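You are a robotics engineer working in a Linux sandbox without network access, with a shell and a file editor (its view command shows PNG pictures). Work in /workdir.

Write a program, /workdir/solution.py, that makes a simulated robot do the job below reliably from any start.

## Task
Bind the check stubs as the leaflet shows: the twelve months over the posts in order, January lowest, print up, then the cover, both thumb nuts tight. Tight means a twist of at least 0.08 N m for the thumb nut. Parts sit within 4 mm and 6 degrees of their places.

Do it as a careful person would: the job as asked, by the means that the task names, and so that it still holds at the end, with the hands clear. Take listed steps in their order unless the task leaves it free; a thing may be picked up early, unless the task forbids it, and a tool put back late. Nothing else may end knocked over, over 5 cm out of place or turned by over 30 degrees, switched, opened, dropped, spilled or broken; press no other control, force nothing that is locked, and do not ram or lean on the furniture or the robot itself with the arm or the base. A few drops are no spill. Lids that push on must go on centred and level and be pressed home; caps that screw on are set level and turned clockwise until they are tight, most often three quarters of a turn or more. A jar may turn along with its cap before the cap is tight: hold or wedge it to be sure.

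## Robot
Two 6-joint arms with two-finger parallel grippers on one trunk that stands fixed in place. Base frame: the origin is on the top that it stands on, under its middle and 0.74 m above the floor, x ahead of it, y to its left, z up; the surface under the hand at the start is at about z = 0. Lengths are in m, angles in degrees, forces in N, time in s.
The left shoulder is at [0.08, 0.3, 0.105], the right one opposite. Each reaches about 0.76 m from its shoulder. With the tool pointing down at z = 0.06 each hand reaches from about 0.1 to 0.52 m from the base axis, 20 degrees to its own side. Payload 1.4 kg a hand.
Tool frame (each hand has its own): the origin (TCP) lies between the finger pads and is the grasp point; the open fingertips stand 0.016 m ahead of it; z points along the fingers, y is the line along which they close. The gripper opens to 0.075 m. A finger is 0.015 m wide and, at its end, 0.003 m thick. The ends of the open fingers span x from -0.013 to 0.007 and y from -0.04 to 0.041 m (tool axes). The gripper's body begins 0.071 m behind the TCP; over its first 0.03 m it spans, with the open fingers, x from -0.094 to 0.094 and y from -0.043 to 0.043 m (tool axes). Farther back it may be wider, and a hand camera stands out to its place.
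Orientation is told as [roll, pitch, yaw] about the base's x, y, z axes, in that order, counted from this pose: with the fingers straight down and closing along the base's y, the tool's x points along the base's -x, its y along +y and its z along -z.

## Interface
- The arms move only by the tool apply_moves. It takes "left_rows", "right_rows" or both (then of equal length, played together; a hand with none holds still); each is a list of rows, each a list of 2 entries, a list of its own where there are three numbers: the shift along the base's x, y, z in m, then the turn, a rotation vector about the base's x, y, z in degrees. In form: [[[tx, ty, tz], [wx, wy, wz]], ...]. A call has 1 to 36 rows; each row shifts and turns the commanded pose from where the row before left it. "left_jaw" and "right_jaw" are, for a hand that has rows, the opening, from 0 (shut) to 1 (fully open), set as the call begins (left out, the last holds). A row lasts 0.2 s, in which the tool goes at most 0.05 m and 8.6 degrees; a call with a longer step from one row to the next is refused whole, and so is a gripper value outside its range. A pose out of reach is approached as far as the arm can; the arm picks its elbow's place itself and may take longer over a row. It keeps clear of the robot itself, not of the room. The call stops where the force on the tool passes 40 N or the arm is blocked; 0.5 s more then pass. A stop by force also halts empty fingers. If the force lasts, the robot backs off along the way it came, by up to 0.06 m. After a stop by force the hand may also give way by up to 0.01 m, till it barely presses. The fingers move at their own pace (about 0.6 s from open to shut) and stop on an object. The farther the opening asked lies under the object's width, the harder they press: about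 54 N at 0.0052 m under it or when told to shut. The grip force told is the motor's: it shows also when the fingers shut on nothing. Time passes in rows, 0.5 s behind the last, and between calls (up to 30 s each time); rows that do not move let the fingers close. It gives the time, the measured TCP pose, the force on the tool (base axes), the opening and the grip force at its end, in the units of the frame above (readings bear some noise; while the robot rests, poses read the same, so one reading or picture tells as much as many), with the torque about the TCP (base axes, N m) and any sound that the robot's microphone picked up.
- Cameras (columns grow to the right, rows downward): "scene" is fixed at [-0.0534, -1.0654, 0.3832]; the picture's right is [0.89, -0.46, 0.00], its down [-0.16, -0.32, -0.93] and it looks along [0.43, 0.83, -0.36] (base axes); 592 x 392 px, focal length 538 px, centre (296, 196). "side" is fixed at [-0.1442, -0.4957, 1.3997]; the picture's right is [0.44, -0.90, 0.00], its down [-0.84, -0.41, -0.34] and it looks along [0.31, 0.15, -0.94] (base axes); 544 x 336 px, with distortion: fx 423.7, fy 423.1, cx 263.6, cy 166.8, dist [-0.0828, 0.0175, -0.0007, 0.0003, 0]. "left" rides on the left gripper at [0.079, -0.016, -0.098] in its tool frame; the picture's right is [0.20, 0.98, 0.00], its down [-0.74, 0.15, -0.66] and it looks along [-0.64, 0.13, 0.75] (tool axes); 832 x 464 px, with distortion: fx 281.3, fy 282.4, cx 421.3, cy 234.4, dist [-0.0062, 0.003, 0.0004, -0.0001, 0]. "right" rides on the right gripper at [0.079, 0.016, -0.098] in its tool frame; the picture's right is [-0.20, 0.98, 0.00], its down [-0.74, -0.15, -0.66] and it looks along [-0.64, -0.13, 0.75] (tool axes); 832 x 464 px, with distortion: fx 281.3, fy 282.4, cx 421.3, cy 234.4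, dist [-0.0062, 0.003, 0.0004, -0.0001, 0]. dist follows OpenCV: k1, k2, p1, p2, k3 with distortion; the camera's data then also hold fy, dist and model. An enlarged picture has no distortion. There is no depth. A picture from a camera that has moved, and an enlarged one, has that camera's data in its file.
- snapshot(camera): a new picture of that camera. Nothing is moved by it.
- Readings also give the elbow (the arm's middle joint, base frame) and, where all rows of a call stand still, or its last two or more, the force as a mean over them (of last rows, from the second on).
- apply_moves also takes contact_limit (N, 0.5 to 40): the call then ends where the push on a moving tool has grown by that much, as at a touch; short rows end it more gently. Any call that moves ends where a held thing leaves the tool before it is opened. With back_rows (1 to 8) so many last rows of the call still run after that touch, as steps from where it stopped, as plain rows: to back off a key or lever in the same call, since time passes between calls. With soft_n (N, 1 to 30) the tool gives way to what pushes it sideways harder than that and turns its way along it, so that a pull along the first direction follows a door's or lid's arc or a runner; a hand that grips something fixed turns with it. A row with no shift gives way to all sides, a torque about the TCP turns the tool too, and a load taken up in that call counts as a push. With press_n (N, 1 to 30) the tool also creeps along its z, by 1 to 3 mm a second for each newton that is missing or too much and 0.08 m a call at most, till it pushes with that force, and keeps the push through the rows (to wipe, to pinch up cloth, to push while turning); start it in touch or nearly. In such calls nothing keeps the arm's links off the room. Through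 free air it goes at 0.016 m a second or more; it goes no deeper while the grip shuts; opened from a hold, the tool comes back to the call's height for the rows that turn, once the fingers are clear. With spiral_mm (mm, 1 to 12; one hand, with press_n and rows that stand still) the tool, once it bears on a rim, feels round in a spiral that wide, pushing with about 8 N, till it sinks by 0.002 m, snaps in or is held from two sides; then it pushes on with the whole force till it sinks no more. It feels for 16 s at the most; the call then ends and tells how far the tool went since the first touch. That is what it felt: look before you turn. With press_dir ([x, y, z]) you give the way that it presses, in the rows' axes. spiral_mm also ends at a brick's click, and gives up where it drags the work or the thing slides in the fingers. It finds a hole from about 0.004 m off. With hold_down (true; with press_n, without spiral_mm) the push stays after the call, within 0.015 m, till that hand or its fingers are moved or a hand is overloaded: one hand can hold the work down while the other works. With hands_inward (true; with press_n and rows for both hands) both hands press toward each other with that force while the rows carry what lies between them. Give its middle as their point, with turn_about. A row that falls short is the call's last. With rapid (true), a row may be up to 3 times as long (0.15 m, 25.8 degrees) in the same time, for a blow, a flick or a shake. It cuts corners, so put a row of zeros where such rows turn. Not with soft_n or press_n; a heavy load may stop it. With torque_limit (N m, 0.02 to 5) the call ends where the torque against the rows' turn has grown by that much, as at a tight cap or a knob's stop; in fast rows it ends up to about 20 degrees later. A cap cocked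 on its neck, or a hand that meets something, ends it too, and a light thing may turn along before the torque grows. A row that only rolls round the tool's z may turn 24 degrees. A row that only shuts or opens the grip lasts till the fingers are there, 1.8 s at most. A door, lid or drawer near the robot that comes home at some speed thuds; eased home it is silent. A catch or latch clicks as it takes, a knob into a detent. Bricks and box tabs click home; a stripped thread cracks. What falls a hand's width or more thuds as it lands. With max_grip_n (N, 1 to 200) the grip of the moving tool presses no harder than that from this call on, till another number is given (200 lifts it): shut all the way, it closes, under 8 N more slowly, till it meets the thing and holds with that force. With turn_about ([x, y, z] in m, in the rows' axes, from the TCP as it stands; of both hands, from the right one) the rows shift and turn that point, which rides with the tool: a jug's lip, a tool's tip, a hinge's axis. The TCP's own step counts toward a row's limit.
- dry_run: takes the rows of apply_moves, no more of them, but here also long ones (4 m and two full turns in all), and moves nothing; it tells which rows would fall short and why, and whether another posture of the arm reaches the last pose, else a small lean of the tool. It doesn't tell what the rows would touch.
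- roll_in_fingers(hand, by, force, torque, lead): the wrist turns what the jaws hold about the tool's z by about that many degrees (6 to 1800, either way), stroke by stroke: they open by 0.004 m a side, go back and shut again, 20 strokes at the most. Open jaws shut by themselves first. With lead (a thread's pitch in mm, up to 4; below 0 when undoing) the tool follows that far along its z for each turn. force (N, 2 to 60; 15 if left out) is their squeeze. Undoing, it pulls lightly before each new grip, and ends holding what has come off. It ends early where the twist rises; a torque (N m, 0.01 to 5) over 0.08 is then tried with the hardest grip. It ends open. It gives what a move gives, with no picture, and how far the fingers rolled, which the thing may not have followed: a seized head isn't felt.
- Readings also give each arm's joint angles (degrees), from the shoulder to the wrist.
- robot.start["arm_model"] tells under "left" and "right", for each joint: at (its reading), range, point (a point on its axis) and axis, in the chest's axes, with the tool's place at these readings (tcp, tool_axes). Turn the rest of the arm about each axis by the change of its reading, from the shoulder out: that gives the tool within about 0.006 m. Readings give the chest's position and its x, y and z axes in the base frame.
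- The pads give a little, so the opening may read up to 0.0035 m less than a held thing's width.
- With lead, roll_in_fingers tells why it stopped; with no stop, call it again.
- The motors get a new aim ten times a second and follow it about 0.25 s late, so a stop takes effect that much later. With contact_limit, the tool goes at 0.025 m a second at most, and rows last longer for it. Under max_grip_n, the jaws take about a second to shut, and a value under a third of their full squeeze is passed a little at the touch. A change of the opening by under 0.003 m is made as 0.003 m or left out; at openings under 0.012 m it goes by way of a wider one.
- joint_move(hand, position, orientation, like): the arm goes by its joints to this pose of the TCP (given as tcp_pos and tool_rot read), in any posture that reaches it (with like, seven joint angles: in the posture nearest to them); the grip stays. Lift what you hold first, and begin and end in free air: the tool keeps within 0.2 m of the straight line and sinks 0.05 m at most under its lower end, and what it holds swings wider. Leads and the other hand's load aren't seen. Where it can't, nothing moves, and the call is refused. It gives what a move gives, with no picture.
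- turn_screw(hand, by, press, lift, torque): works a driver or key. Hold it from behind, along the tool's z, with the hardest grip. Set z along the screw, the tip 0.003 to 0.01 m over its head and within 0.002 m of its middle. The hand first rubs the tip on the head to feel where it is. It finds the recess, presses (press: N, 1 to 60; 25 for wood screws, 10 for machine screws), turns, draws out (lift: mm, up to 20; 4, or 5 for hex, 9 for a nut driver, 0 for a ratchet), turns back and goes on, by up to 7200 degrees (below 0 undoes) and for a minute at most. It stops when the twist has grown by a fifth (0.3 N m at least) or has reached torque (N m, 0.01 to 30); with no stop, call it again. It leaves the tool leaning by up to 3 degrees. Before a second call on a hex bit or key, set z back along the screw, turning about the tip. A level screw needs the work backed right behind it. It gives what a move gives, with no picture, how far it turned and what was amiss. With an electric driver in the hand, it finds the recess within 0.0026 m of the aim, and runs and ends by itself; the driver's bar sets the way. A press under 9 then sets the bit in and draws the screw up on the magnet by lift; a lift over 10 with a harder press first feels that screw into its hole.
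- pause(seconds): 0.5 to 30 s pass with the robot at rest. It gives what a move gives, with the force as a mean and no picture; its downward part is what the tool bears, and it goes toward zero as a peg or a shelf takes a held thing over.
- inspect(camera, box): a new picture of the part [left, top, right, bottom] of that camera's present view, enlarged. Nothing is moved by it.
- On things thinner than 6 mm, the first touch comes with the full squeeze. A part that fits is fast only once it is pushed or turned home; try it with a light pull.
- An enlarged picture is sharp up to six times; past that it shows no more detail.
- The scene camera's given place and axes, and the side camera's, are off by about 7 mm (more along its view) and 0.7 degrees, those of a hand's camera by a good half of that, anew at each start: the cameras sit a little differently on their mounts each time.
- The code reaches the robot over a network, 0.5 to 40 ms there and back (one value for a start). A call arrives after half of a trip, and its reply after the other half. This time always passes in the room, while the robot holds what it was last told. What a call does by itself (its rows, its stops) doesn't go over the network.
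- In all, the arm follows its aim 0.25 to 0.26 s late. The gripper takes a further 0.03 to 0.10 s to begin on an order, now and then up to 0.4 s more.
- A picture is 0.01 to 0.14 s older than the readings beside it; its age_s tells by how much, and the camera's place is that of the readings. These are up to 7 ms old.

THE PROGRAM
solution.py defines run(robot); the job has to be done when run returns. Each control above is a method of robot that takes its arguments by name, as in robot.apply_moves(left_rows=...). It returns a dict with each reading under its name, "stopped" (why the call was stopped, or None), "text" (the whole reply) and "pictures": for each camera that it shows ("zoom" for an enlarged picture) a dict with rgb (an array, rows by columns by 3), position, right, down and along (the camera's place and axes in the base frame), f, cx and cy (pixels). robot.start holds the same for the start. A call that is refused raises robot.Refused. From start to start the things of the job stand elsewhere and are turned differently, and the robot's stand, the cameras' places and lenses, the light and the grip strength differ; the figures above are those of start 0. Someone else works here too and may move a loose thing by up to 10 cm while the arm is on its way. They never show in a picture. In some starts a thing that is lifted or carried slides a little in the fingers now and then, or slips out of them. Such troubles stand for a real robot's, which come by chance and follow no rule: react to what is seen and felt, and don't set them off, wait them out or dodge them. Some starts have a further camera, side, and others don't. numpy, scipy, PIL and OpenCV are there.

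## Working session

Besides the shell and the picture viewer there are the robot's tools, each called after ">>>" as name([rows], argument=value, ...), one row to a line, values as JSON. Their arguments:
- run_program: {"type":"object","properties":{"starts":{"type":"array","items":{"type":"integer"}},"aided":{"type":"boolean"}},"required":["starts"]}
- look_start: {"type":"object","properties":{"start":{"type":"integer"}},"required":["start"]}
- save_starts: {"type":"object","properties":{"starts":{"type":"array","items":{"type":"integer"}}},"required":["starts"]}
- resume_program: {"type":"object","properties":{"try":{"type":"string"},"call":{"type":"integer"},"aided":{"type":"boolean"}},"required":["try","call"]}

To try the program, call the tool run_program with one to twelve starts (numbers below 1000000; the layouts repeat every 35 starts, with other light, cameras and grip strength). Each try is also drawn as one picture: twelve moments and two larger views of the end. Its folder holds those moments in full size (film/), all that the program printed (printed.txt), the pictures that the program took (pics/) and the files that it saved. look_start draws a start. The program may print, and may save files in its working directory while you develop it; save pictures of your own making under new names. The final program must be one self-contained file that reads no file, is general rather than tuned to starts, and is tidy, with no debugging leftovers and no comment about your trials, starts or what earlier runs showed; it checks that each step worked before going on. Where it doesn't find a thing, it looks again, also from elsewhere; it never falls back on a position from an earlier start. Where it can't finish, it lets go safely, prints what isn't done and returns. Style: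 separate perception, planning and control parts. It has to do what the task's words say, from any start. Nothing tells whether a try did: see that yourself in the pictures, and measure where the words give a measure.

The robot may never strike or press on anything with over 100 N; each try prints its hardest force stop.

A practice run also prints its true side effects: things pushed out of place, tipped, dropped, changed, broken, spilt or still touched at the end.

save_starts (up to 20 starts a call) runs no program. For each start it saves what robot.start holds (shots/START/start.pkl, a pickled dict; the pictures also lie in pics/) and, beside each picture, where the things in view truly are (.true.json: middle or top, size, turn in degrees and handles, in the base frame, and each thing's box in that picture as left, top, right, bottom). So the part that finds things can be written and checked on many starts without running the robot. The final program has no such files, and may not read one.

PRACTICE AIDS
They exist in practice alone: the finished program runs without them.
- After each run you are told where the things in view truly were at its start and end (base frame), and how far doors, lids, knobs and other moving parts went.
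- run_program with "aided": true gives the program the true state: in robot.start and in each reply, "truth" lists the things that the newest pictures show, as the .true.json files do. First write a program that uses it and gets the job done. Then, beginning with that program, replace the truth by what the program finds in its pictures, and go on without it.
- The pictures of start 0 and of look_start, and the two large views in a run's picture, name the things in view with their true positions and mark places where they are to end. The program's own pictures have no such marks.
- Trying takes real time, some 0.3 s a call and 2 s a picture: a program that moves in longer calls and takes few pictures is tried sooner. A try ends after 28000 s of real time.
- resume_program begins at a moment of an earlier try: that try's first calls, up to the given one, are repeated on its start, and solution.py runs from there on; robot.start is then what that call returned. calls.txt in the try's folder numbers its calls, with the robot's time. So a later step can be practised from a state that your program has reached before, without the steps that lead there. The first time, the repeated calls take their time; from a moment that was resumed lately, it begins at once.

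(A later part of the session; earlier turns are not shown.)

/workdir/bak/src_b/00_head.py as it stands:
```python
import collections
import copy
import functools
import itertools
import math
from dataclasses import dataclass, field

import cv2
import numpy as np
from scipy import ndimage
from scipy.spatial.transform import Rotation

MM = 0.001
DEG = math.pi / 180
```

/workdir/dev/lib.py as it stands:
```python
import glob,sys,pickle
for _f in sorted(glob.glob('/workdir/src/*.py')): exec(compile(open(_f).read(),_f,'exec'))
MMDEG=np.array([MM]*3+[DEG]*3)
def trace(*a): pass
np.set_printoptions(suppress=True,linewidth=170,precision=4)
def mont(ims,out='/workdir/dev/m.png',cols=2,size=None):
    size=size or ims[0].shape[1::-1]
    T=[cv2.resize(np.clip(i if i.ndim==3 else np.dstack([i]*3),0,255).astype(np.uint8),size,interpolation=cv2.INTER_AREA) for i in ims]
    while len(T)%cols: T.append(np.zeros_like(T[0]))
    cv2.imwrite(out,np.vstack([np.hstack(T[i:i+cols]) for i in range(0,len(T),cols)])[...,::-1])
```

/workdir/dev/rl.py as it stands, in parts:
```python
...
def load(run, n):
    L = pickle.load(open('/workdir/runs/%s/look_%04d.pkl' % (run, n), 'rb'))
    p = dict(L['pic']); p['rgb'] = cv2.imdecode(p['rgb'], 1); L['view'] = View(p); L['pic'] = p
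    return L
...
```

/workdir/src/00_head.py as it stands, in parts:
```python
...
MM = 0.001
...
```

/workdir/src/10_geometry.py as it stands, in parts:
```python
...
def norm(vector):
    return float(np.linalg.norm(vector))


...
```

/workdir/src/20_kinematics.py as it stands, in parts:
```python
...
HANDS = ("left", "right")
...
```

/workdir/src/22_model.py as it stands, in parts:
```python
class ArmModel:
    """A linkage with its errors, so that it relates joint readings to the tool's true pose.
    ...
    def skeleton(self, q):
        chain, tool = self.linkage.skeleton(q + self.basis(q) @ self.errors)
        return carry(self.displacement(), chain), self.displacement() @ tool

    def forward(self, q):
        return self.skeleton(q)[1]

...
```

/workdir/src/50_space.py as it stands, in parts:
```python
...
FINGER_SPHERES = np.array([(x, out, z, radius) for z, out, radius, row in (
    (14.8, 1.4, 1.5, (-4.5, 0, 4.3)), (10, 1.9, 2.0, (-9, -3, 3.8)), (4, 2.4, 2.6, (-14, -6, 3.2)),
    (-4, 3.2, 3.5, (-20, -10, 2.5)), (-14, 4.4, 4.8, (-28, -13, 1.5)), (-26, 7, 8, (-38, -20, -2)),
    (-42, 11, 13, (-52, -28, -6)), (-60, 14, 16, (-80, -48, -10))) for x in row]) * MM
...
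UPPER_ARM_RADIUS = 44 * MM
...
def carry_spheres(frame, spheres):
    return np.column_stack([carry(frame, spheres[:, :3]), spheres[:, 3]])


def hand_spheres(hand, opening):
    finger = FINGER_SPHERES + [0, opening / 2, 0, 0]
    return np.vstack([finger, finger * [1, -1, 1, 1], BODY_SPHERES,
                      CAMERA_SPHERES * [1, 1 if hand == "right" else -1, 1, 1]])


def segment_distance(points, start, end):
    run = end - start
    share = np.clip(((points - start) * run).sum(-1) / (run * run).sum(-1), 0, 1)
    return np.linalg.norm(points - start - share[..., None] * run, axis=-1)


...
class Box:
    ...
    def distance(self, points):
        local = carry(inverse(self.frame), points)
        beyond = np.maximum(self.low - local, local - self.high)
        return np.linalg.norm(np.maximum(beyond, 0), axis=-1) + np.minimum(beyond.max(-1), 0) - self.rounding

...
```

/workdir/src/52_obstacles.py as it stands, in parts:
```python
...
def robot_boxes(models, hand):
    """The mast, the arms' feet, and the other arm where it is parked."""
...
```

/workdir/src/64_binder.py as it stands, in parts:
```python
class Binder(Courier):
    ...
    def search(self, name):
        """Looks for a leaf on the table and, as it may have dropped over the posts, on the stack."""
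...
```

>>> run_program(starts=[120,105,133], aided=true)

```text
start 120: the program ran to its end; ended at 28 s after 904 calls; force stops 0; side effects: none; picture: runs/020_start120/film.png
truly, at the start (base frame, m): stub file middle [0.283, 0.18, 0.081], turned 176.0 degrees; january stub pad middle [0.3, -0.078, 0.011], turned -88.0 degrees; february stub pad middle [0.183, 0.065, 0.011], turned -134.0 degrees; march stub pad middle [0.395, 0.058, 0.011], turned -90.0 degrees; april stub pad middle [0.3, 0.352, 0.011], turned -86.0 degrees; may stub pad middle [0.045, 0.444, 0.005], turned -159.0 degrees; june stub pad middle [0.441, 0.343, 0.011], turned -50.0 degrees; july stub pad middle [0.177, -0.057, 0.011], turned -165.0 degrees; august stub pad middle [0.395, -0.078, 0.011], turned -90.0 degrees; september stub pad middle [0.3, 0.058, 0.011], turned -86.0 degrees; october stub pad middle [0.206, 0.424, 0.011], turned -101.0 degrees; november stub pad middle [0.395, 0.488, 0.011], turned -88.0 degrees; december stub pad middle [0.287, 0.514, 0.011], turned 91.0 degrees; stub file cover middle [0.395, 0.205, 0.01], turned -92.0 degrees; thumb nut middle [0.22, 0.289, 0.013], turned -165.0 degrees; thumb nut middle [0.091, 0.062, 0.007], turned -178.0 degrees
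truly, at the end (base frame, m): stub file middle [0.283, 0.18, 0.081], turned 176.0 degrees; january stub pad middle [0.3, -0.078, 0.011], turned -88.0 degrees; february stub pad middle [0.183, 0.065, 0.011], turned -134.0 degrees; march stub pad middle [0.395, 0.058, 0.011], turned -90.0 degrees; april stub pad middle [0.3, 0.352, 0.011], turned -86.0 degrees; may stub pad middle [0.045, 0.444, 0.005], turned -159.0 degrees; june stub pad middle [0.441, 0.343, 0.011], turned -50.0 degrees; july stub pad middle [0.177, -0.057, 0.011], turned -165.0 degrees; august stub pad middle [0.395, -0.078, 0.011], turned -90.0 degrees; september stub pad middle [0.3, 0.058, 0.011], turned -86.0 degrees; october stub pad middle [0.206, 0.424, 0.011], turned -101.0 degrees; november stub pad middle [0.395, 0.488, 0.011], turned -88.0 degrees; december stub pad middle [0.287, 0.514, 0.011], turned 91.0 degrees; stub file cover middle [0.395, 0.205, 0.01], turned -92.0 degrees; thumb nut middle [0.22, 0.289, 0.013], turned -165.0 degrees; thumb nut middle [0.091, 0.062, 0.007], turned -178.0 degrees
right hand would fall short: row 25, 28, 29, 30, 32 (row 25: the arm would meet the robot's body; short by 0.003 m and 1.0 degrees; no clear posture reaches the last pose from here) ['stopped', 'text', 'right hand would fall short', 'truth', 'pictures']
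right hand would fall short: row 32 (row 32: the arm would meet the robot's body; short by 0.003 m and 2.0 degrees; no clear posture reaches the last pose from here) ['stopped', 'text', 'right hand would fall short', 'truth', 'pictures']
right 900
calls 4 real 109 s stack 0

start 105: the program ran to its end; ended at 12 s after 904 calls; force stops 0; side effects: none; picture: runs/020_start105/film.png
truly, at the start (base frame, m): stub file middle [0.27, -0.295, 0.081], turned -90.0 degrees; january stub pad middle [0.281, -0.579, 0.011], turned 81.0 degrees; february stub pad middle [0.169, -0.427, 0.011], turned 168.0 degrees; march stub pad middle [0.395, -0.442, 0.011], turned -90.0 degrees; april stub pad middle [0.321, -0.149, 0.011], turned -175.0 degrees; may stub pad middle [0.205, -0.012, 0.011], turned -92.0 degrees; june stub pad middle [0.45, -0.094, 0.01], turned 106.0 degrees; july stub pad middle [0.148, -0.552, 0.01], turned 65.0 degrees; august stub pad middle [0.395, -0.578, 0.011], turned -90.0 degrees; september stub pad middle [0.3, -0.442, 0.011], turned -86.0 degrees; october stub pad middle [0.148, -0.143, 0.01], turned 124.0 degrees; november stub pad middle [0.421, 0.021, 0.011], turned 170.0 degrees; december stub pad middle [0.3, -0.012, 0.011], turned -93.0 degrees; stub file cover middle [0.369, -0.295, 0.01], turned 89.0 degrees; thumb nut middle [0.202, -0.341, 0.013], turned -61.0 degrees; thumb nut middle [0.061, -0.468, 0.007], turned 63.0 degrees
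truly, at the end (base frame, m): stub file middle [0.27, -0.295, 0.081], turned -90.0 degrees; january stub pad middle [0.281, -0.579, 0.011], turned 81.0 degrees; february stub pad middle [0.169, -0.427, 0.011], turned 168.0 degrees; march stub pad middle [0.395, -0.442, 0.011], turned -90.0 degrees; april stub pad middle [0.321, -0.149, 0.011], turned -175.0 degrees; may stub pad middle [0.205, -0.012, 0.011], turned -92.0 degrees; june stub pad middle [0.45, -0.094, 0.01], turned 106.0 degrees; july stub pad middle [0.148, -0.552, 0.01], turned 65.0 degrees; august stub pad middle [0.395, -0.578, 0.011], turned -90.0 degrees; september stub pad middle [0.3, -0.442, 0.011], turned -86.0 degrees; october stub pad middle [0.148, -0.143, 0.01], turned 124.0 degrees; november stub pad middle [0.421, 0.021, 0.011], turned 170.0 degrees; december stub pad middle [0.3, -0.012, 0.011], turned -93.0 degrees; stub file cover middle [0.369, -0.295, 0.01], turned 89.0 degrees; thumb nut middle [0.202, -0.341, 0.013], turned -61.0 degrees; thumb nut middle [0.061, -0.468, 0.007], turned 63.0 degrees
right hand would fall short: row 28, 29, 30, 31, 32 (row 28: the arm would meet the robot's body; short by 0.004 m and 1.0 degrees; no clear posture reaches the last pose from here; it does with the tool turned by [-1.0, 15.0, -3.0] degrees about the base axes) ['stopped', 'text', 'right hand would fall short', 'truth', 'pictures']
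right hand would fall short: row 32 (row 32: the arm would meet the robot's body; short by 0.005 m and 4.0 degrees; no clear posture reaches the last pose from here; it does with the tool turned by [10.0, 9.0, 7.0] degrees about the base axes) ['stopped', 'text', 'right hand would fall short', 'truth', 'pictures']
right 900
calls 4 real 101 s stack 0

start 133: the program ran to its end; ended at 36 s after 904 calls; force stops 0; side effects: none; picture: runs/020_start133/film.png
truly, at the start (base frame, m): stub file middle [0.32, -0.095, 0.081], turned -90.0 degrees; january stub pad middle [0.35, -0.378, 0.011], turned -88.0 degrees; february stub pad middle [0.255, -0.242, 0.011], turned -93.0 degrees; march stub pad middle [0.445, -0.242, 0.011], turned -90.0 degrees; april stub pad middle [0.35, 0.052, 0.011], turned -86.0 degrees; may stub pad middle [0.108, 0.093, 0.005], turned 98.0 degrees; june stub pad middle [0.479, 0.084, 0.011], turned 11.0 degrees; july stub pad middle [0.255, -0.378, 0.011], turned -93.0 degrees; august stub pad middle [0.445, -0.378, 0.011], turned -90.0 degrees; september stub pad middle [0.35, -0.242, 0.011], turned -86.0 degrees; october stub pad middle [0.255, 0.052, 0.011], turned -92.0 degrees; november stub pad middle [0.445, 0.188, 0.011], turned -88.0 degrees; december stub pad middle [0.35, 0.188, 0.011], turned -93.0 degrees; stub file cover middle [0.445, -0.095, 0.01], turned -92.0 degrees; thumb nut middle [0.192, -0.152, 0.009], turned 88.0 degrees; thumb nut middle [0.168, -0.238, 0.007], turned -88.0 degrees
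truly, at the end (base frame, m): stub file middle [0.32, -0.095, 0.081], turned -90.0 degrees; january stub pad middle [0.35, -0.378, 0.011], turned -88.0 degrees; february stub pad middle [0.255, -0.242, 0.011], turned -93.0 degrees; march stub pad middle [0.445, -0.242, 0.011], turned -90.0 degrees; april stub pad middle [0.35, 0.052, 0.011], turned -86.0 degrees; may stub pad middle [0.108, 0.093, 0.005], turned 98.0 degrees; june stub pad middle [0.479, 0.084, 0.011], turned 11.0 degrees; july stub pad middle [0.255, -0.378, 0.011], turned -93.0 degrees; august stub pad middle [0.445, -0.378, 0.011], turned -90.0 degrees; september stub pad middle [0.35, -0.242, 0.011], turned -86.0 degrees; october stub pad middle [0.255, 0.052, 0.011], turned -92.0 degrees; november stub pad middle [0.445, 0.188, 0.011], turned -88.0 degrees; december stub pad middle [0.35, 0.188, 0.011], turned -93.0 degrees; stub file cover middle [0.445, -0.095, 0.01], turned -92.0 degrees; thumb nut middle [0.192, -0.152, 0.009], turned 88.0 degrees; thumb nut middle [0.168, -0.238, 0.007], turned -88.0 degrees
left hand would fall short: row 26, 27, 28, 29, 30, 31, 32 (row 26: the arm would meet the robot's body; short by 0.005 m and 3.0 degrees; no clear posture reaches the last pose from here) ['stopped', 'text', 'left hand would fall short', 'truth', 'pictures']
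every row is in reach ['stopped', 'text', 'every row is in reach', 'truth', 'pictures']
left 900
calls 4 real 116 s stack 0
```

```bash
cd /workdir/dev && cat > t39.py <<'F'
from lib import *
import re, collections
def data():
    D=[]; why=collections.Counter()
    for s in (120,105,133):
        P=pickle.load(open(f'/workdir/runs/020_start{s}/probe.pkl','rb')); st=pickle.load(open(f'/workdir/runs/020_start{s}/start.pkl','rb'))
        M={h:ArmModel(st,h) for h in HANDS}
        for m in M.values(): m.errors[:]=0
        for path,text in P['out']:
            m=re.search(r'\(row (\d+): ([^;]*)',text); k=int(m[1]) if m else None; why[m and m[2]]+=1
            D.append(dict(s=s,hand=P['hand'],M=M,path=path,k=k,why=m and m[2],other=P['other']))
    return D,why
if __name__=='__main__':
    D,why=data(); print(why)
    rows=[]
    for d in D:
        if d['k'] is None or 'body' not in d['why']: continue
        h=d['hand']; M=d['M']; q=d['path'][d['k']-1:d['k']+1]; step=norm(np.diff(M[h].forward(q)[:,:3,3],axis=0))
        if step>0.02: continue
        q=q.mean(0); chain,tool=M[h].skeleton(q); sp=carry_spheres(tool,hand_spheres(h,.065)); boxes=robot_boxes(M,h)
        G=np.array([b.distance(sp[:,:3])-sp[:,3] for b in boxes]+[segment_distance(sp[:,:3],chain[0],chain[1])-sp[:,3]-UPPER_ARM_RADIUS])
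        i,j=np.unravel_index(G.argmin(),G.shape); n=len(FINGER_SPHERES)*2
        part='finger' if j<n else 'body' if j<n+16 else 'wrist' if j<n+19 else 'camera'
        b='upper' if i==len(boxes) else (['mast0','mast']+(['ofoot','oplate','oupper','ofore','ohand2','oshoulder','ohand','foot','plate'] if h=='right' else ['foot','plate','ofoot','oplate','oupper','ofore','ohand2','oshoulder','ohand']))[i]
        rows.append((b,part,G.min()/MM))
    g=collections.defaultdict(list)
    for b,p,v in rows: g[b,p].append(v)
    for k,v in sorted(g.items()): print(k,len(v),np.round(np.percentile(v,[0,10,50,90,100])))
    for s in (120,105,133):
        d=next(d for d in D if d['s']==s); print([ (m.linkage.foot,m.linkage.shoulder) for m in d['M'].values()])
F
python3 t39.py
```

```text
Counter({None: 1513, "the arm would meet the robot's body": 1102, 'the arm would meet the other arm': 85})
('foot', 'camera') 1 [39. 39. 39. 39. 39.]
('foot', 'finger') 1 [-7. -7. -7. -7. -7.]
('mast', 'body') 68 [-56. -46. -29. -10.   4.]
('mast', 'camera') 27 [-53. -43. -34. -15.  17.]
('mast', 'finger') 159 [-53. -40. -28. -14.  37.]
('mast', 'wrist') 15 [-43. -32. -13.  -0.  12.]
('mast0', 'body') 10 [-28. -27. -23.   5.   9.]
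('mast0', 'camera') 3 [-27. -26. -24. -10.  -6.]
('mast0', 'finger') 101 [-30. -22. -14.  19.  35.]
('oplate', 'camera') 1 [27. 27. 27. 27. 27.]
('oplate', 'finger') 12 [ 2.  8. 26. 30. 42.]
('oshoulder', 'body') 1 [19. 19. 19. 19. 19.]
('oshoulder', 'finger') 29 [-18.  -9.   7.  25.  34.]
('oupper', 'camera') 1 [4. 4. 4. 4. 4.]
('plate', 'camera') 2 [19. 20. 25. 30. 31.]
('plate', 'finger') 49 [-2.  9. 18. 28. 40.]
('upper', 'body') 3 [10. 11. 14. 17. 17.]
('upper', 'camera') 230 [-25. -21. -10.   7.  32.]
('upper', 'finger') 314 [-8. -4.  2. 17. 39.]
('upper', 'wrist') 1 [1. 1. 1. 1. 1.]
[(array([0.06, 0.3 , 0.  ]), array([0.02 , 0.   , 0.105])), (array([ 0.06, -0.3 ,  0.  ]), array([0.02 , 0.   , 0.105]))]
[(array([0.0598, 0.3   , 0.    ]), array([0.02  , 0.    , 0.1052])), (array([ 0.0598, -0.3   ,  0.    ]), array([0.02  , 0.    , 0.1052]))]
[(array([0.0601, 0.2999, 0.    ]), array([0.02 , 0.   , 0.105])), (array([ 0.0601, -0.3001,  0.    ]), array([0.02 , 0.   , 0.105]))]
```

```bash
cd /workdir && ls && wc -l src/*.py dev/*.py && cat build.py && cat dev/t39.py
```

```text
bak
build.py
dev
pics
runs
shots
solution.py
src
start0
    15 src/00_head.py
    46 src/05_parts.py
    95 src/10_geometry.py
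    90 src/20_kinematics.py
    68 src/22_model.py
    87 src/30_view.py
   177 src/32_edges.py
    73 src/33_plan_view.py
    64 src/34_leaves.py
    35 src/35_file.py
   115 src/35_nuts.py
    54 src/36_print.py
    48 src/37_table.py
    55 src/38_fingers.py
   110 src/40_belief.py
   275 src/42_scene.py
   148 src/50_space.py
    58 src/52_obstacles.py
    44 src/54_viewpoints.py
   173 src/56_plans.py
    33 src/57_leaf_plans.py
    59 src/58_nut_plans.py
    99 src/60_arm.py
   196 src/62_worker.py
    32 src/63_courier.py
   103 src/64_binder.py
   164 src/66_fastener.py
    88 src/80_job.py
    48 dev/ctl.py
    55 dev/devrun.py
    26 dev/draw_layouts.py
    52 dev/kin.py
    11 dev/lag.py
    17 dev/layouts.py
    10 dev/lib.py
    57 dev/mock.py
     9 dev/mont.py
    10 dev/rl.py
    13 dev/show.py
    11 dev/t1.py
    30 dev/t10.py
    29 dev/t11.py
    13 dev/t12.py
    14 dev/t13.py
    15 dev/t14.py
    19 dev/t15.py
    35 dev/t16.py
    13 dev/t17.py
    16 dev/t18.py
    38 dev/t19.py
    15 dev/t2.py
    15 dev/t20.py
     6 dev/t21.py
     9 dev/t22.py
    15 dev/t23.py
     7 dev/t24.py
    23 dev/t25.py
    20 dev/t26.py
    30 dev/t27.py
    10 dev/t28.py
    10 dev/t29.py
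    18 dev/t3.py
    11 dev/t30.py
     7 dev/t31.py
    11 dev/t32.py
     7 dev/t33.py
    18 dev/t34.py
    13 dev/t35.py
     9 dev/t36.py
     4 dev/t37.py
    15 dev/t38.py
    30 dev/t39.py
    29 dev/t4.py
    13 dev/t5.py
    24 dev/t6.py
    22 dev/t7.py
    31 dev/t8.py
    35 dev/t9.py
    11 dev/v.py
    55 dev/x1.py
    15 dev/x2.py
    29 dev/x3.py
    17 dev/x4.py
    35 dev/x5.py
    11 dev/x6.py
    23 dev/x7.py
    57 dev/xp.py
  3855 total
"""build.py [final | dev [RUN CALL] [experiment.py]]"""
import glob, re, sys
parts = [open(f).read().strip('\n') for f in sorted(glob.glob('/workdir/src/*.py'))]
text = '\n\n\n'.join(parts) + '\n'
args = sys.argv[1:]
if args[0] == 'final':
    text = ''.join(line for line in text.splitlines(True) if not re.match(r'\s*(if .*: )?trace\(', line))
    assert 'trace(' not in text
else:
    extra = [a for a in args[1:] if a.endswith('.py')]; rest = [a for a in args[1:] if not a.endswith('.py')]
    text += '\nRESUME = %r\n' % ((rest[0], int(rest[1])) if rest else None,) + open('/workdir/dev/devrun.py').read() + ''.join(open(e).read() for e in extra)
compile(text, 'solution.py', 'exec')
open('/workdir/solution.py', 'w').write(text)
print(len(text.splitlines()), 'lines')
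from lib import *
import re, collections
def data():
    D=[]; why=collections.Counter()
    for s in (120,105,133):
        P=pickle.load(open(f'/workdir/runs/020_start{s}/probe.pkl','rb')); st=pickle.load(open(f'/workdir/runs/020_start{s}/start.pkl','rb'))
        M={h:ArmModel(st,h) for h in HANDS}
        for m in M.values(): m.errors[:]=0
        for path,text in P['out']:
            m=re.search(r'\(row (\d+): ([^;]*)',text); k=int(m[1]) if m else None; why[m and m[2]]+=1
            D.append(dict(s=s,hand=P['hand'],M=M,path=path,k=k,why=m and m[2],other=P['other']))
    return D,why
if __name__=='__main__':
    D,why=data(); print(why)
    rows=[]
    for d in D:
        if d['k'] is None or 'body' not in d['why']: continue
        h=d['hand']; M=d['M']; q=d['path'][d['k']-1:d['k']+1]; step=norm(np.diff(M[h].forward(q)[:,:3,3],axis=0))
        if step>0.02: continue
        q=q.mean(0); chain,tool=M[h].skeleton(q); sp=carry_spheres(tool,hand_spheres(h,.065)); boxes=robot_boxes(M,h)
        G=np.array([b.distance(sp[:,:3])-sp[:,3] for b in boxes]+[segment_distance(sp[:,:3],chain[0],chain[1])-sp[:,3]-UPPER_ARM_RADIUS])
        i,j=np.unravel_index(G.argmin(),G.shape); n=len(FINGER_SPHERES)*2
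        part='finger' if j<n else 'body' if j<n+16 else 'wrist' if j<n+19 else 'camera'
        b='upper' if i==len(boxes) else (['mast0','mast']+(['ofoot','oplate','oupper','ofore','ohand2','oshoulder','ohand','foot','plate'] if h=='right' else ['foot','plate','ofoot','oplate','oupper','ofore','ohand2','oshoulder','ohand']))[i]
        rows.append((b,part,G.min()/MM))
    g=collections.defaultdict(list)
    for b,p,v in rows: g[b,p].append(v)
    for k,v in sorted(g.items()): print(k,len(v),np.round(np.percentile(v,[0,10,50,90,100])))
    for s in (120,105,133):
        d=next(d for d in D if d['s']==s); print([ (m.linkage.foot,m.linkage.shoulder) for m in d['M'].values()])
```

```bash
cd /workdir && cat src/00_head.py src/05_parts.py src/20_kinematics.py src/50_space.py src/52_obstacles.py
```

```text
import collections
import contextlib
import copy
import functools
import itertools
import math
from dataclasses import dataclass, field

import cv2
import numpy as np
from scipy import ndimage
from scipy.spatial.transform import Rotation

MM = 0.001
DEG = math.pi / 180
# ================================================================ the parts

MONTHS = ("JANUARY", "FEBRUARY", "MARCH", "APRIL", "MAY", "JUNE", "JULY", "AUGUST",
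          "SEPTEMBER", "OCTOBER", "NOVEMBER", "DECEMBER")
COVER, FILE = "COVER", "FILE"
LEAVES = MONTHS + (COVER,)
NUTS = ("FIRST NUT", "SECOND NUT")
TIPS = {"FIRST NUT": "FIRST TIP", "SECOND NUT": "SECOND TIP"}

# Each part has its frame in the middle of its top face; x runs along the print.
PAD_SIZE = np.array([105.0, 52.0, 10.0]) * MM
COVER_SIZE = np.array([109.0, 54.0, 8.0]) * MM
BASE_SIZE = np.array([130.0, 75.0, 12.0]) * MM
NUT_SIZE = np.array([19.2, 19.2, 13.0]) * MM
NUT_TEETH, TOOTH_DEPTH, BORE_RADIUS = 24, 0.6 * MM, 2.9 * MM
HOLES = np.array([[-35.0, 14.0, 0.0], [35.0, 14.0, 0.0]]) * MM
HOLE_RADIUS = 3.8 * MM
LABEL_SIZE, LABEL_MIDDLE = (70 * MM, 22 * MM), (0.0, -11 * MM, 0.0)
POST_HEIGHT, POST_RADIUS = 137 * MM, 2.9 * MM
THREAD_LENGTH, THREAD_RADIUS, TIP_RADIUS = 10.2 * MM, 2.5 * MM, 1.55 * MM
# How high a nut stands over the cover where its thread begins and where it ends, and the turns between.
NUT_ON, NUT_HOME, NUT_TURNS = 7 * MM, 2 * MM, 6
DASHES, DASH_SIZE = np.array([[-46.5, -25.0, 0.0], [46.5, -25.0, 0.0]]) * MM, (12 * MM, 2 * MM)
MAT_SIZE = np.array([287.0, 680.0, 6.0]) * MM
MAT_TOP = MAT_SIZE[2]
LEAFLET_WIDTH, LEAFLET_HEIGHT, LEAFLET_LEAN = 0.42, 0.32, 28 * DEG
CLOTH_HEIGHT = 80 * MM


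def size_of(name):
    if name in NUTS:
        return NUT_SIZE
    return {COVER: COVER_SIZE, FILE: BASE_SIZE}.get(name, PAD_SIZE)


def bounds_of(name):
    """Two opposite corners of the box round a part, in its frame."""
    return size_of(name) * [-0.5, -0.5, -1.0], size_of(name) * [0.5, 0.5, 0.0]


def corners_of(name, frame):
    return carry(frame, box_corners(*bounds_of(name)))


def stack_height(names):
    return sum(size_of(name)[2] for name in names)
# ---------------------------------------------------------------- the arms' kinematics

HANDS = ("left", "right")
TOOL_DOWN = np.diag([-1.0, 1.0, -1.0])
JOINTS = [0, 1, 3, 4, 5, 6]


def turns(axis, angle):
    """Rotation matrices about the x, y or z axis (0, 1, 2) for an array of angles."""
    angle = np.asarray(angle, float)
    matrix = np.zeros(angle.shape + (3, 3))
    first, second = (axis + 1) % 3, (axis + 2) % 3
    matrix[..., axis, axis] = 1
    matrix[..., first, first] = matrix[..., second, second] = np.cos(angle)
    matrix[..., second, first] = np.sin(angle)
    matrix[..., first, second] = -np.sin(angle)
    return matrix


def posture(hand, degrees):
    """A posture of the right arm, mirrored for the left one."""
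    return np.radians(degrees) * ([1] * 6 if hand == "right" else [-1, 1, 1, 1, -1, -1])


def read_pose(reply, hand):
    turn = Rotation.from_euler("xyz", reply[hand + "_tool_rot"], degrees=True).as_matrix()
    return pose(reply[hand + "_tcp_pos"], turn @ TOOL_DOWN)


class Linkage:
    """Closed-form kinematics of an arm: a turret, three pitch joints, a side joint and a roll joint.

    Both arms use the same signs; the side joint counts from its middle. All works on arrays of poses.
    """

    def __init__(self, start, hand):
        model = start["arm_model"][hand]
        at = np.radians(model["at"])[JOINTS]
        points = np.array(model["point"])[JOINTS] + start["chest position"]
        axes, tool = np.array(model["axis"])[JOINTS], np.array(model["tool_axes"]).T
        self.limits = np.radians(model["range"])[JOINTS]
        self.limits[0] = np.sort(self.limits[0] * np.sign(axes[0, 2]))
        self.limits[4] -= math.pi / 2
        self.foot = np.r_[points[0, :2], 0.0]
        self.shoulder = np.array([norm(points[1, :2] - points[0, :2]), 0.0, points[1, 2]])
        wrist = points[4] + axes[4] * (axes[4] @ (points[5] - points[4]))
        forearm = points[3] - points[2]
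        self.lengths = np.array([norm(points[2] - points[1]), norm(forearm), norm(wrist - points[3])])
        self.crank = math.atan2(norm(forearm[:2]), forearm[2]) - at[1] - at[2]
        self.hand = tool.T @ (np.add(model["tcp"], start["chest position"]) - wrist)

    def skeleton(self, q):
        """Shoulder, elbow, forearm's end and wrist, and the tool's pose."""
        q = np.asarray(q, float)
        turret = turns(2, q[..., 0])
        slopes = np.cumsum(q[..., 1:4], -1) + [0.0, self.crank, 0.0]
        links = np.stack([np.sin(slopes), 0 * slopes, np.cos(slopes)], -1) * self.lengths[:, None]
        chain = self.shoulder + np.concatenate([0 * links[..., :1, :], np.cumsum(links, -2)], -2)
        chain = self.foot + chain @ np.swapaxes(turret, -1, -2)
        tool = np.zeros(q.shape[:-1] + (4, 4))
        tool[..., :3, :3] = (turret @ turns(1, slopes[..., 2] - math.pi) @ turns(0, -q[..., 4])
                             @ turns(2, -q[..., 5]) @ TOOL_DOWN)
        tool[..., :3, 3] = chain[..., 3, :] + tool[..., :3, :3] @ self.hand
        tool[..., 3, 3] = 1
        return chain, tool

    def forward(self, q):
        return self.skeleton(q)[1]

    def joints(self, tool):
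        """Joint angles for a pose of the tool; not a number where the arm is too short."""
        wrist = tool[..., :3, 3] - tool[..., :3, :3] @ self.hand - self.foot
        turret = np.arctan2(wrist[..., 1], wrist[..., 0])
        rest = turns(2, -turret) @ tool[..., :3, :3] @ TOOL_DOWN
        pitch = np.arctan2(rest[..., 0, 2], rest[..., 2, 2]) + math.pi
        side = np.arcsin(np.clip(rest[..., 1, 2], -1, 1))
        roll = -np.arctan2(rest[..., 1, 0], rest[..., 1, 1])
        out = np.hypot(wrist[..., 0], wrist[..., 1]) - self.shoulder[0] - self.lengths[2] * np.sin(pitch)
        up = wrist[..., 2] - self.shoulder[2] - self.lengths[2] * np.cos(pitch)
        upper, fore = self.lengths[:2]
        cosine = (out ** 2 + up ** 2 - upper ** 2 - fore ** 2) / (2 * upper * fore)
        bend = np.arccos(np.where(np.abs(cosine) < 1, cosine, np.nan))
        shoulder = np.arctan2(out, up) - np.arctan2(fore * np.sin(bend), upper + fore * np.cos(bend))
        elbow = bend - self.crank
        return np.stack([turret, shoulder, elbow, pitch - shoulder - elbow, side, roll], -1)

    def margin(self, q):
        """The least angle that is left to a joint's end (or to a stretched elbow)."""
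        room = np.minimum(q - self.limits[:, 0], self.limits[:, 1] - q).min(-1)
        return np.nan_to_num(np.minimum(room, q[..., 2] + self.crank - 12 * DEG), nan=-math.pi)
# ================================================================ planning

# Spheres (x, y, z, radius) that cover the hand, in the tool's frame; a finger's y counts from its gripping face.
FINGER_SPHERES = np.array([(x, out, z, radius) for z, out, radius, row in (
    (14.8, 1.4, 1.5, (-4.5, 0, 4.3)), (10, 1.9, 2.0, (-9, -3, 3.8)), (4, 2.4, 2.6, (-14, -6, 3.2)),
    (-4, 3.2, 3.5, (-20, -10, 2.5)), (-14, 4.4, 4.8, (-28, -13, 1.5)), (-26, 7, 8, (-38, -20, -2)),
    (-42, 11, 13, (-52, -28, -6)), (-60, 14, 16, (-80, -48, -10))) for x in row]) * MM
BODY_SPHERES = np.array([(x, y, -77, 23) for x in (-14, -36, -58, -80) for y in (-28, -9, 9, 28)]
                        + [(-44, 0, z, 40) for z in (-110, -140, -170)]) * MM
CAMERA_SPHERES = np.array([(86, 17, -106, 25), (55, 12, -112, 16), (27, 7, -119, 16), (0, 3, -124, 16)]) * MM
LEAF_SPHERES = np.array([(x, y, -5, 8) for x in np.linspace(-48, 48, 9) for y in np.linspace(-21, 21, 4)]) * MM
NUT_SPHERES = np.array([(0, 0, -6.5, 10.5)]) * MM
# Spheres along the links: how far along the chain from the shoulder, and the radius.
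LINK_SPHERES = np.array([(along, 40 * MM) for along in np.arange(0.4, 1.9, 0.2)]
                        + [(along, 45 * MM) for along in (2.0, 2.5, 3.0)])
UPPER_ARM_RADIUS = 44 * MM


def spheres_of(name):
    return NUT_SPHERES if name in NUTS else LEAF_SPHERES


def carry_spheres(frame, spheres):
    return np.column_stack([carry(frame, spheres[:, :3]), spheres[:, 3]])


def hand_spheres(hand, opening):
    finger = FINGER_SPHERES + [0, opening / 2, 0, 0]
    return np.vstack([finger, finger * [1, -1, 1, 1], BODY_SPHERES,
                      CAMERA_SPHERES * [1, 1 if hand == "right" else -1, 1, 1]])


def segment_distance(points, start, end):
    run = end - start
    share = np.clip(((points - start) * run).sum(-1) / (run * run).sum(-1), 0, 1)
    return np.linalg.norm(points - start - share[..., None] * run, axis=-1)


@dataclass
class Box:
    """An obstacle: a box in a frame, grown by a rounding."""
    frame: np.ndarray
    low: tuple
    high: tuple
    rounding: float = 0.0

    def distance(self, points):
        local = carry(inverse(self.frame), points)
        beyond = np.maximum(self.low - local, local - self.high)
        return np.linalg.norm(np.maximum(beyond, 0), axis=-1) + np.minimum(beyond.max(-1), 0) - self.rounding

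    def bounds(self):
        corners = carry(self.frame, box_corners(self.low, self.high))
        return corners.min(0) - self.rounding, corners.max(0) + self.rounding


def clearance(boxes, centres, radii, enough=50 * MM):
    """For each set of spheres, the least gap to the boxes, counted up to `enough`."""
    gaps = np.full(len(centres), enough)
    lows, highs = centres.min(0) - radii[:, None] - enough, centres.max(0) + radii[:, None] + enough
    for box in boxes:
        near = ((lows < box.bounds[1]) & (highs > box.bounds[0])).all(-1)
        if near.any():
            gaps = np.minimum(gaps, (box.distance(centres[:, near]) - radii[near]).min(-1))
    return gaps


class Router:
    """Finds ways for one arm, with what it carries, between obstacles."""
    JOINT_MARGIN = 2 * DEG
    TRAVEL_GAP = 22 * MM
    WEIGHTS = np.array([1.0, 1.0, 0.8, 0.5, 0.45, 0.35])

    def __init__(self, model, boxes, carried):
        self.model, self.boxes, self.carried = model, boxes, carried

    def gaps(self, postures):
        """For each posture, the least gap to the obstacles, or between the hand and its own upper arm."""
        chain, tool = self.model.skeleton(np.atleast_2d(postures))
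        carried = self.carried[:, :3] @ np.swapaxes(tool[:, :3, :3], 1, 2) + tool[:, None, :3, 3]
        links = np.maximum(0, 1 - np.abs(LINK_SPHERES[:, :1] - np.arange(4))) @ chain
        centres, radii = np.concatenate([links, carried], 1), np.r_[LINK_SPHERES[:, 1], self.carried[:, 3]]
        own = segment_distance(carried, chain[:, :1], chain[:, 1:2]) - self.carried[:, 3] - UPPER_ARM_RADIUS
        return np.minimum(clearance(self.boxes, centres, radii, 1.2 * self.TRAVEL_GAP), own.min(1))

    def strain(self, tools, gap=0.7 * MM):
        """For an array of tool poses: 0 if at ease, more near a joint's end, endless if out of reach or in touch."""
        postures = self.model.joints(tools)
        margins = self.model.linkage.margin(postures)
        strain = np.where(margins > self.JOINT_MARGIN, np.maximum(0, 2 - margins / (4 * DEG)), np.inf)
        reached = np.isfinite(strain)
        if reached.any():
            strain[reached] += np.where(self.gaps(postures[reached]) > gap, 0, np.inf)
        return strain

    def length(self, step):
        return np.linalg.norm(step * self.WEIGHTS, axis=-1)

    def route(self, start, goal):
        """Postures that lead from start to goal, or None. The gap may narrow towards the ends to theirs."""
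        ends = np.array([start, goal])
        end_gaps = self.gaps(ends) - 2 * MM

        def free(a, b):
            postures = np.linspace(a, b, 2 + int(self.length(b - a) / (1.2 * DEG)))
            away = self.length(postures[:, None] - ends)
            needed = np.minimum((end_gaps + np.maximum(away - 2 * DEG, 0) * 1.0 * MM / DEG).min(1), self.TRAVEL_GAP)
            return all((self.gaps(postures[part]) >= needed[part]).all() for part in (np.s_[::6], np.s_[:]))

        if free(start, goal):
            return [goal]
        random = np.random.default_rng(1)
        path = self.search(start, goal, free, random)
        return None if path is None else self.shorten(path, free, random)[1:]

    def search(self, start, goal, free, random):
        """Grows a tree from either end until the two meet."""
        low, high = self.model.linkage.limits.T + [[self.JOINT_MARGIN + 1 * DEG], [-self.JOINT_MARGIN - 1 * DEG]]
        trees = [[[start]], [[goal]]]
        for attempt in range(600):
            own, other = trees[attempt % 2], trees[1 - attempt % 2]
            spread = min(8 + 0.4 * attempt, 40) * DEG / np.sqrt(self.WEIGHTS)
            aim = np.clip(start + random.random() * (goal - start) + random.normal(size=6) * spread, low, high)
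            branch = min(own, key=lambda branch: self.length(branch[-1] - aim))
            aim = branch[-1] + (aim - branch[-1]) * min(1, 25 * DEG / self.length(aim - branch[-1]))
            if self.model.linkage.margin(aim) < self.JOINT_MARGIN or not free(branch[-1], aim):
                continue
            own.append(branch + [aim])
            facing = min(other, key=lambda branch: self.length(branch[-1] - aim))
            if free(aim, facing[-1]):
                path = own[-1] + facing[::-1]
                return path if attempt % 2 == 0 else path[::-1]
        return None

    def shorten(self, path, free, random):
        for _ in range(25):
            if len(path) < 3:
                break
            first, second = np.sort(random.choice(len(path) - 1, 2, replace=False))
            a, b = (path[k] + random.random() * (path[k + 1] - path[k]) for k in (first, second))
            if free(a, b):
                path = path[:first + 1] + [a, b] + path[second + 1:]
        kept = [path[0]]
        for here, ahead in zip(path[1:], path[2:]):
            if not free(kept[-1], ahead):
                kept.append(here)
        return kept + [path[-1]]
PARKED = (-25, -10, 75, 80, 0, 0)
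PART_ROUNDING = 1.5 * MM


def capsule(start, end, radius):
    return Box(pose(start, facing(end - start)), (0, 0, 0), (0, 0, norm(end - start)), radius)


def leaning_board(foot, half_width):
    return Box(foot @ pose(turn=rotation(Y * LEAFLET_LEAN)), (0, -half_width, 0), (0.2, half_width, LEAFLET_HEIGHT), 5 * MM)


def robot_boxes(models, hand):
    """The mast, the arms' feet, and the other arm where it is parked."""
    boxes = [capsule(Z * 0, Z * 0.06, 57 * MM), capsule(Z * 0.09, np.array([-0.1, 0.0, 0.7]), 40 * MM)]
    for other, model in models.items():
        foot = pose(model.linkage.foot)
        boxes += [Box(foot, (-0.02, -0.02, 0), (0.02, 0.02, 0.105), 22 * MM), Box(foot, (-0.036, -0.102, 0), (0.036, 0.102, 0.01))]
        if other != hand:
            chain, tool = model.skeleton(posture(other, PARKED))
            boxes += [capsule(start, end, 45 * MM) for start, end in zip(chain, chain[1:])]
            boxes += [capsule(chain[0], chain[0] + Z * 0.02, 62 * MM), Box(tool, (-0.1, -0.06, -0.19), (0.11, 0.06, 0.02))]
    return boxes


def ground_boxes(scene):
    table = Box(np.eye(4), (-1, -2, -0.1), (2, 2, 0))
    return [table] if scene.mat is None else [table, Box(scene.mat, MAT_SIZE * [-0.5, -0.5, -1], MAT_SIZE * [0.5, 0.5, 0])]


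def file_boxes(scene):
    """The posts and the stack; while the file is lost, all the room to which it may have been moved."""
    if FILE not in scene.things:
        return [Box(scene.last_seen[FILE], (-0.17, -0.14, 0), (0.17, 0.14, POST_HEIGHT + NUT_SIZE[2]))]
    file, half = scene.things[FILE], COVER_SIZE * [0.5, 0.5, 0]
    posts = [Box(file, post, post + Z * (POST_HEIGHT - POST_RADIUS), POST_RADIUS + PART_ROUNDING) for post in HOLES]
    return posts + [Box(file, -half, half + Z * stack_height(scene.stack))]


def thing_boxes(scene, without=()):
    """All that stands on the table; until the file is first found, all the room in which something might."""
    if FILE not in scene.things and FILE not in scene.last_seen:
        return [Box(np.eye(4), (0.22, -2, 0), (2, 2, MAT_TOP + BASE_SIZE[2] + POST_HEIGHT + 15 * MM)),
                Box(np.eye(4), (-1, -2, 0), (2, 2, CLOTH_HEIGHT)), leaning_board(pose((0.44, 0, 0)), 2)]
    boxes = [Box(frame, *bounds_of(name), PART_ROUNDING) for name, frame in scene.bodies().items() if name not in without]
    boxes += file_boxes(scene) + [leaning_board(scene.leaflet, LEAFLET_WIDTH / 2 + 10 * MM)]
    for frame, size in scene.cloths:
        for inset, height in ((8 * MM, 0.4 * CLOTH_HEIGHT), (35 * MM, CLOTH_HEIGHT)):
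            boxes.append(Box(frame, np.r_[inset - size / 2, 0], np.r_[size / 2 - inset, height]))
    return boxes


def router_for(scene, hand, opening, without=()):
    """A router for an arm, with what it holds; the other arm is taken to be parked."""
    models, carried = scene.belief.models, hand_spheres(hand, opening)
    if scene.held and scene.held.name not in without:
        carried = np.vstack([carried, carry_spheres(models[hand].mount @ scene.held.frame, spheres_of(scene.held.name))])
    return Router(models[hand], robot_boxes(models, hand) + ground_boxes(scene) + thing_boxes(scene, without), carried)
```

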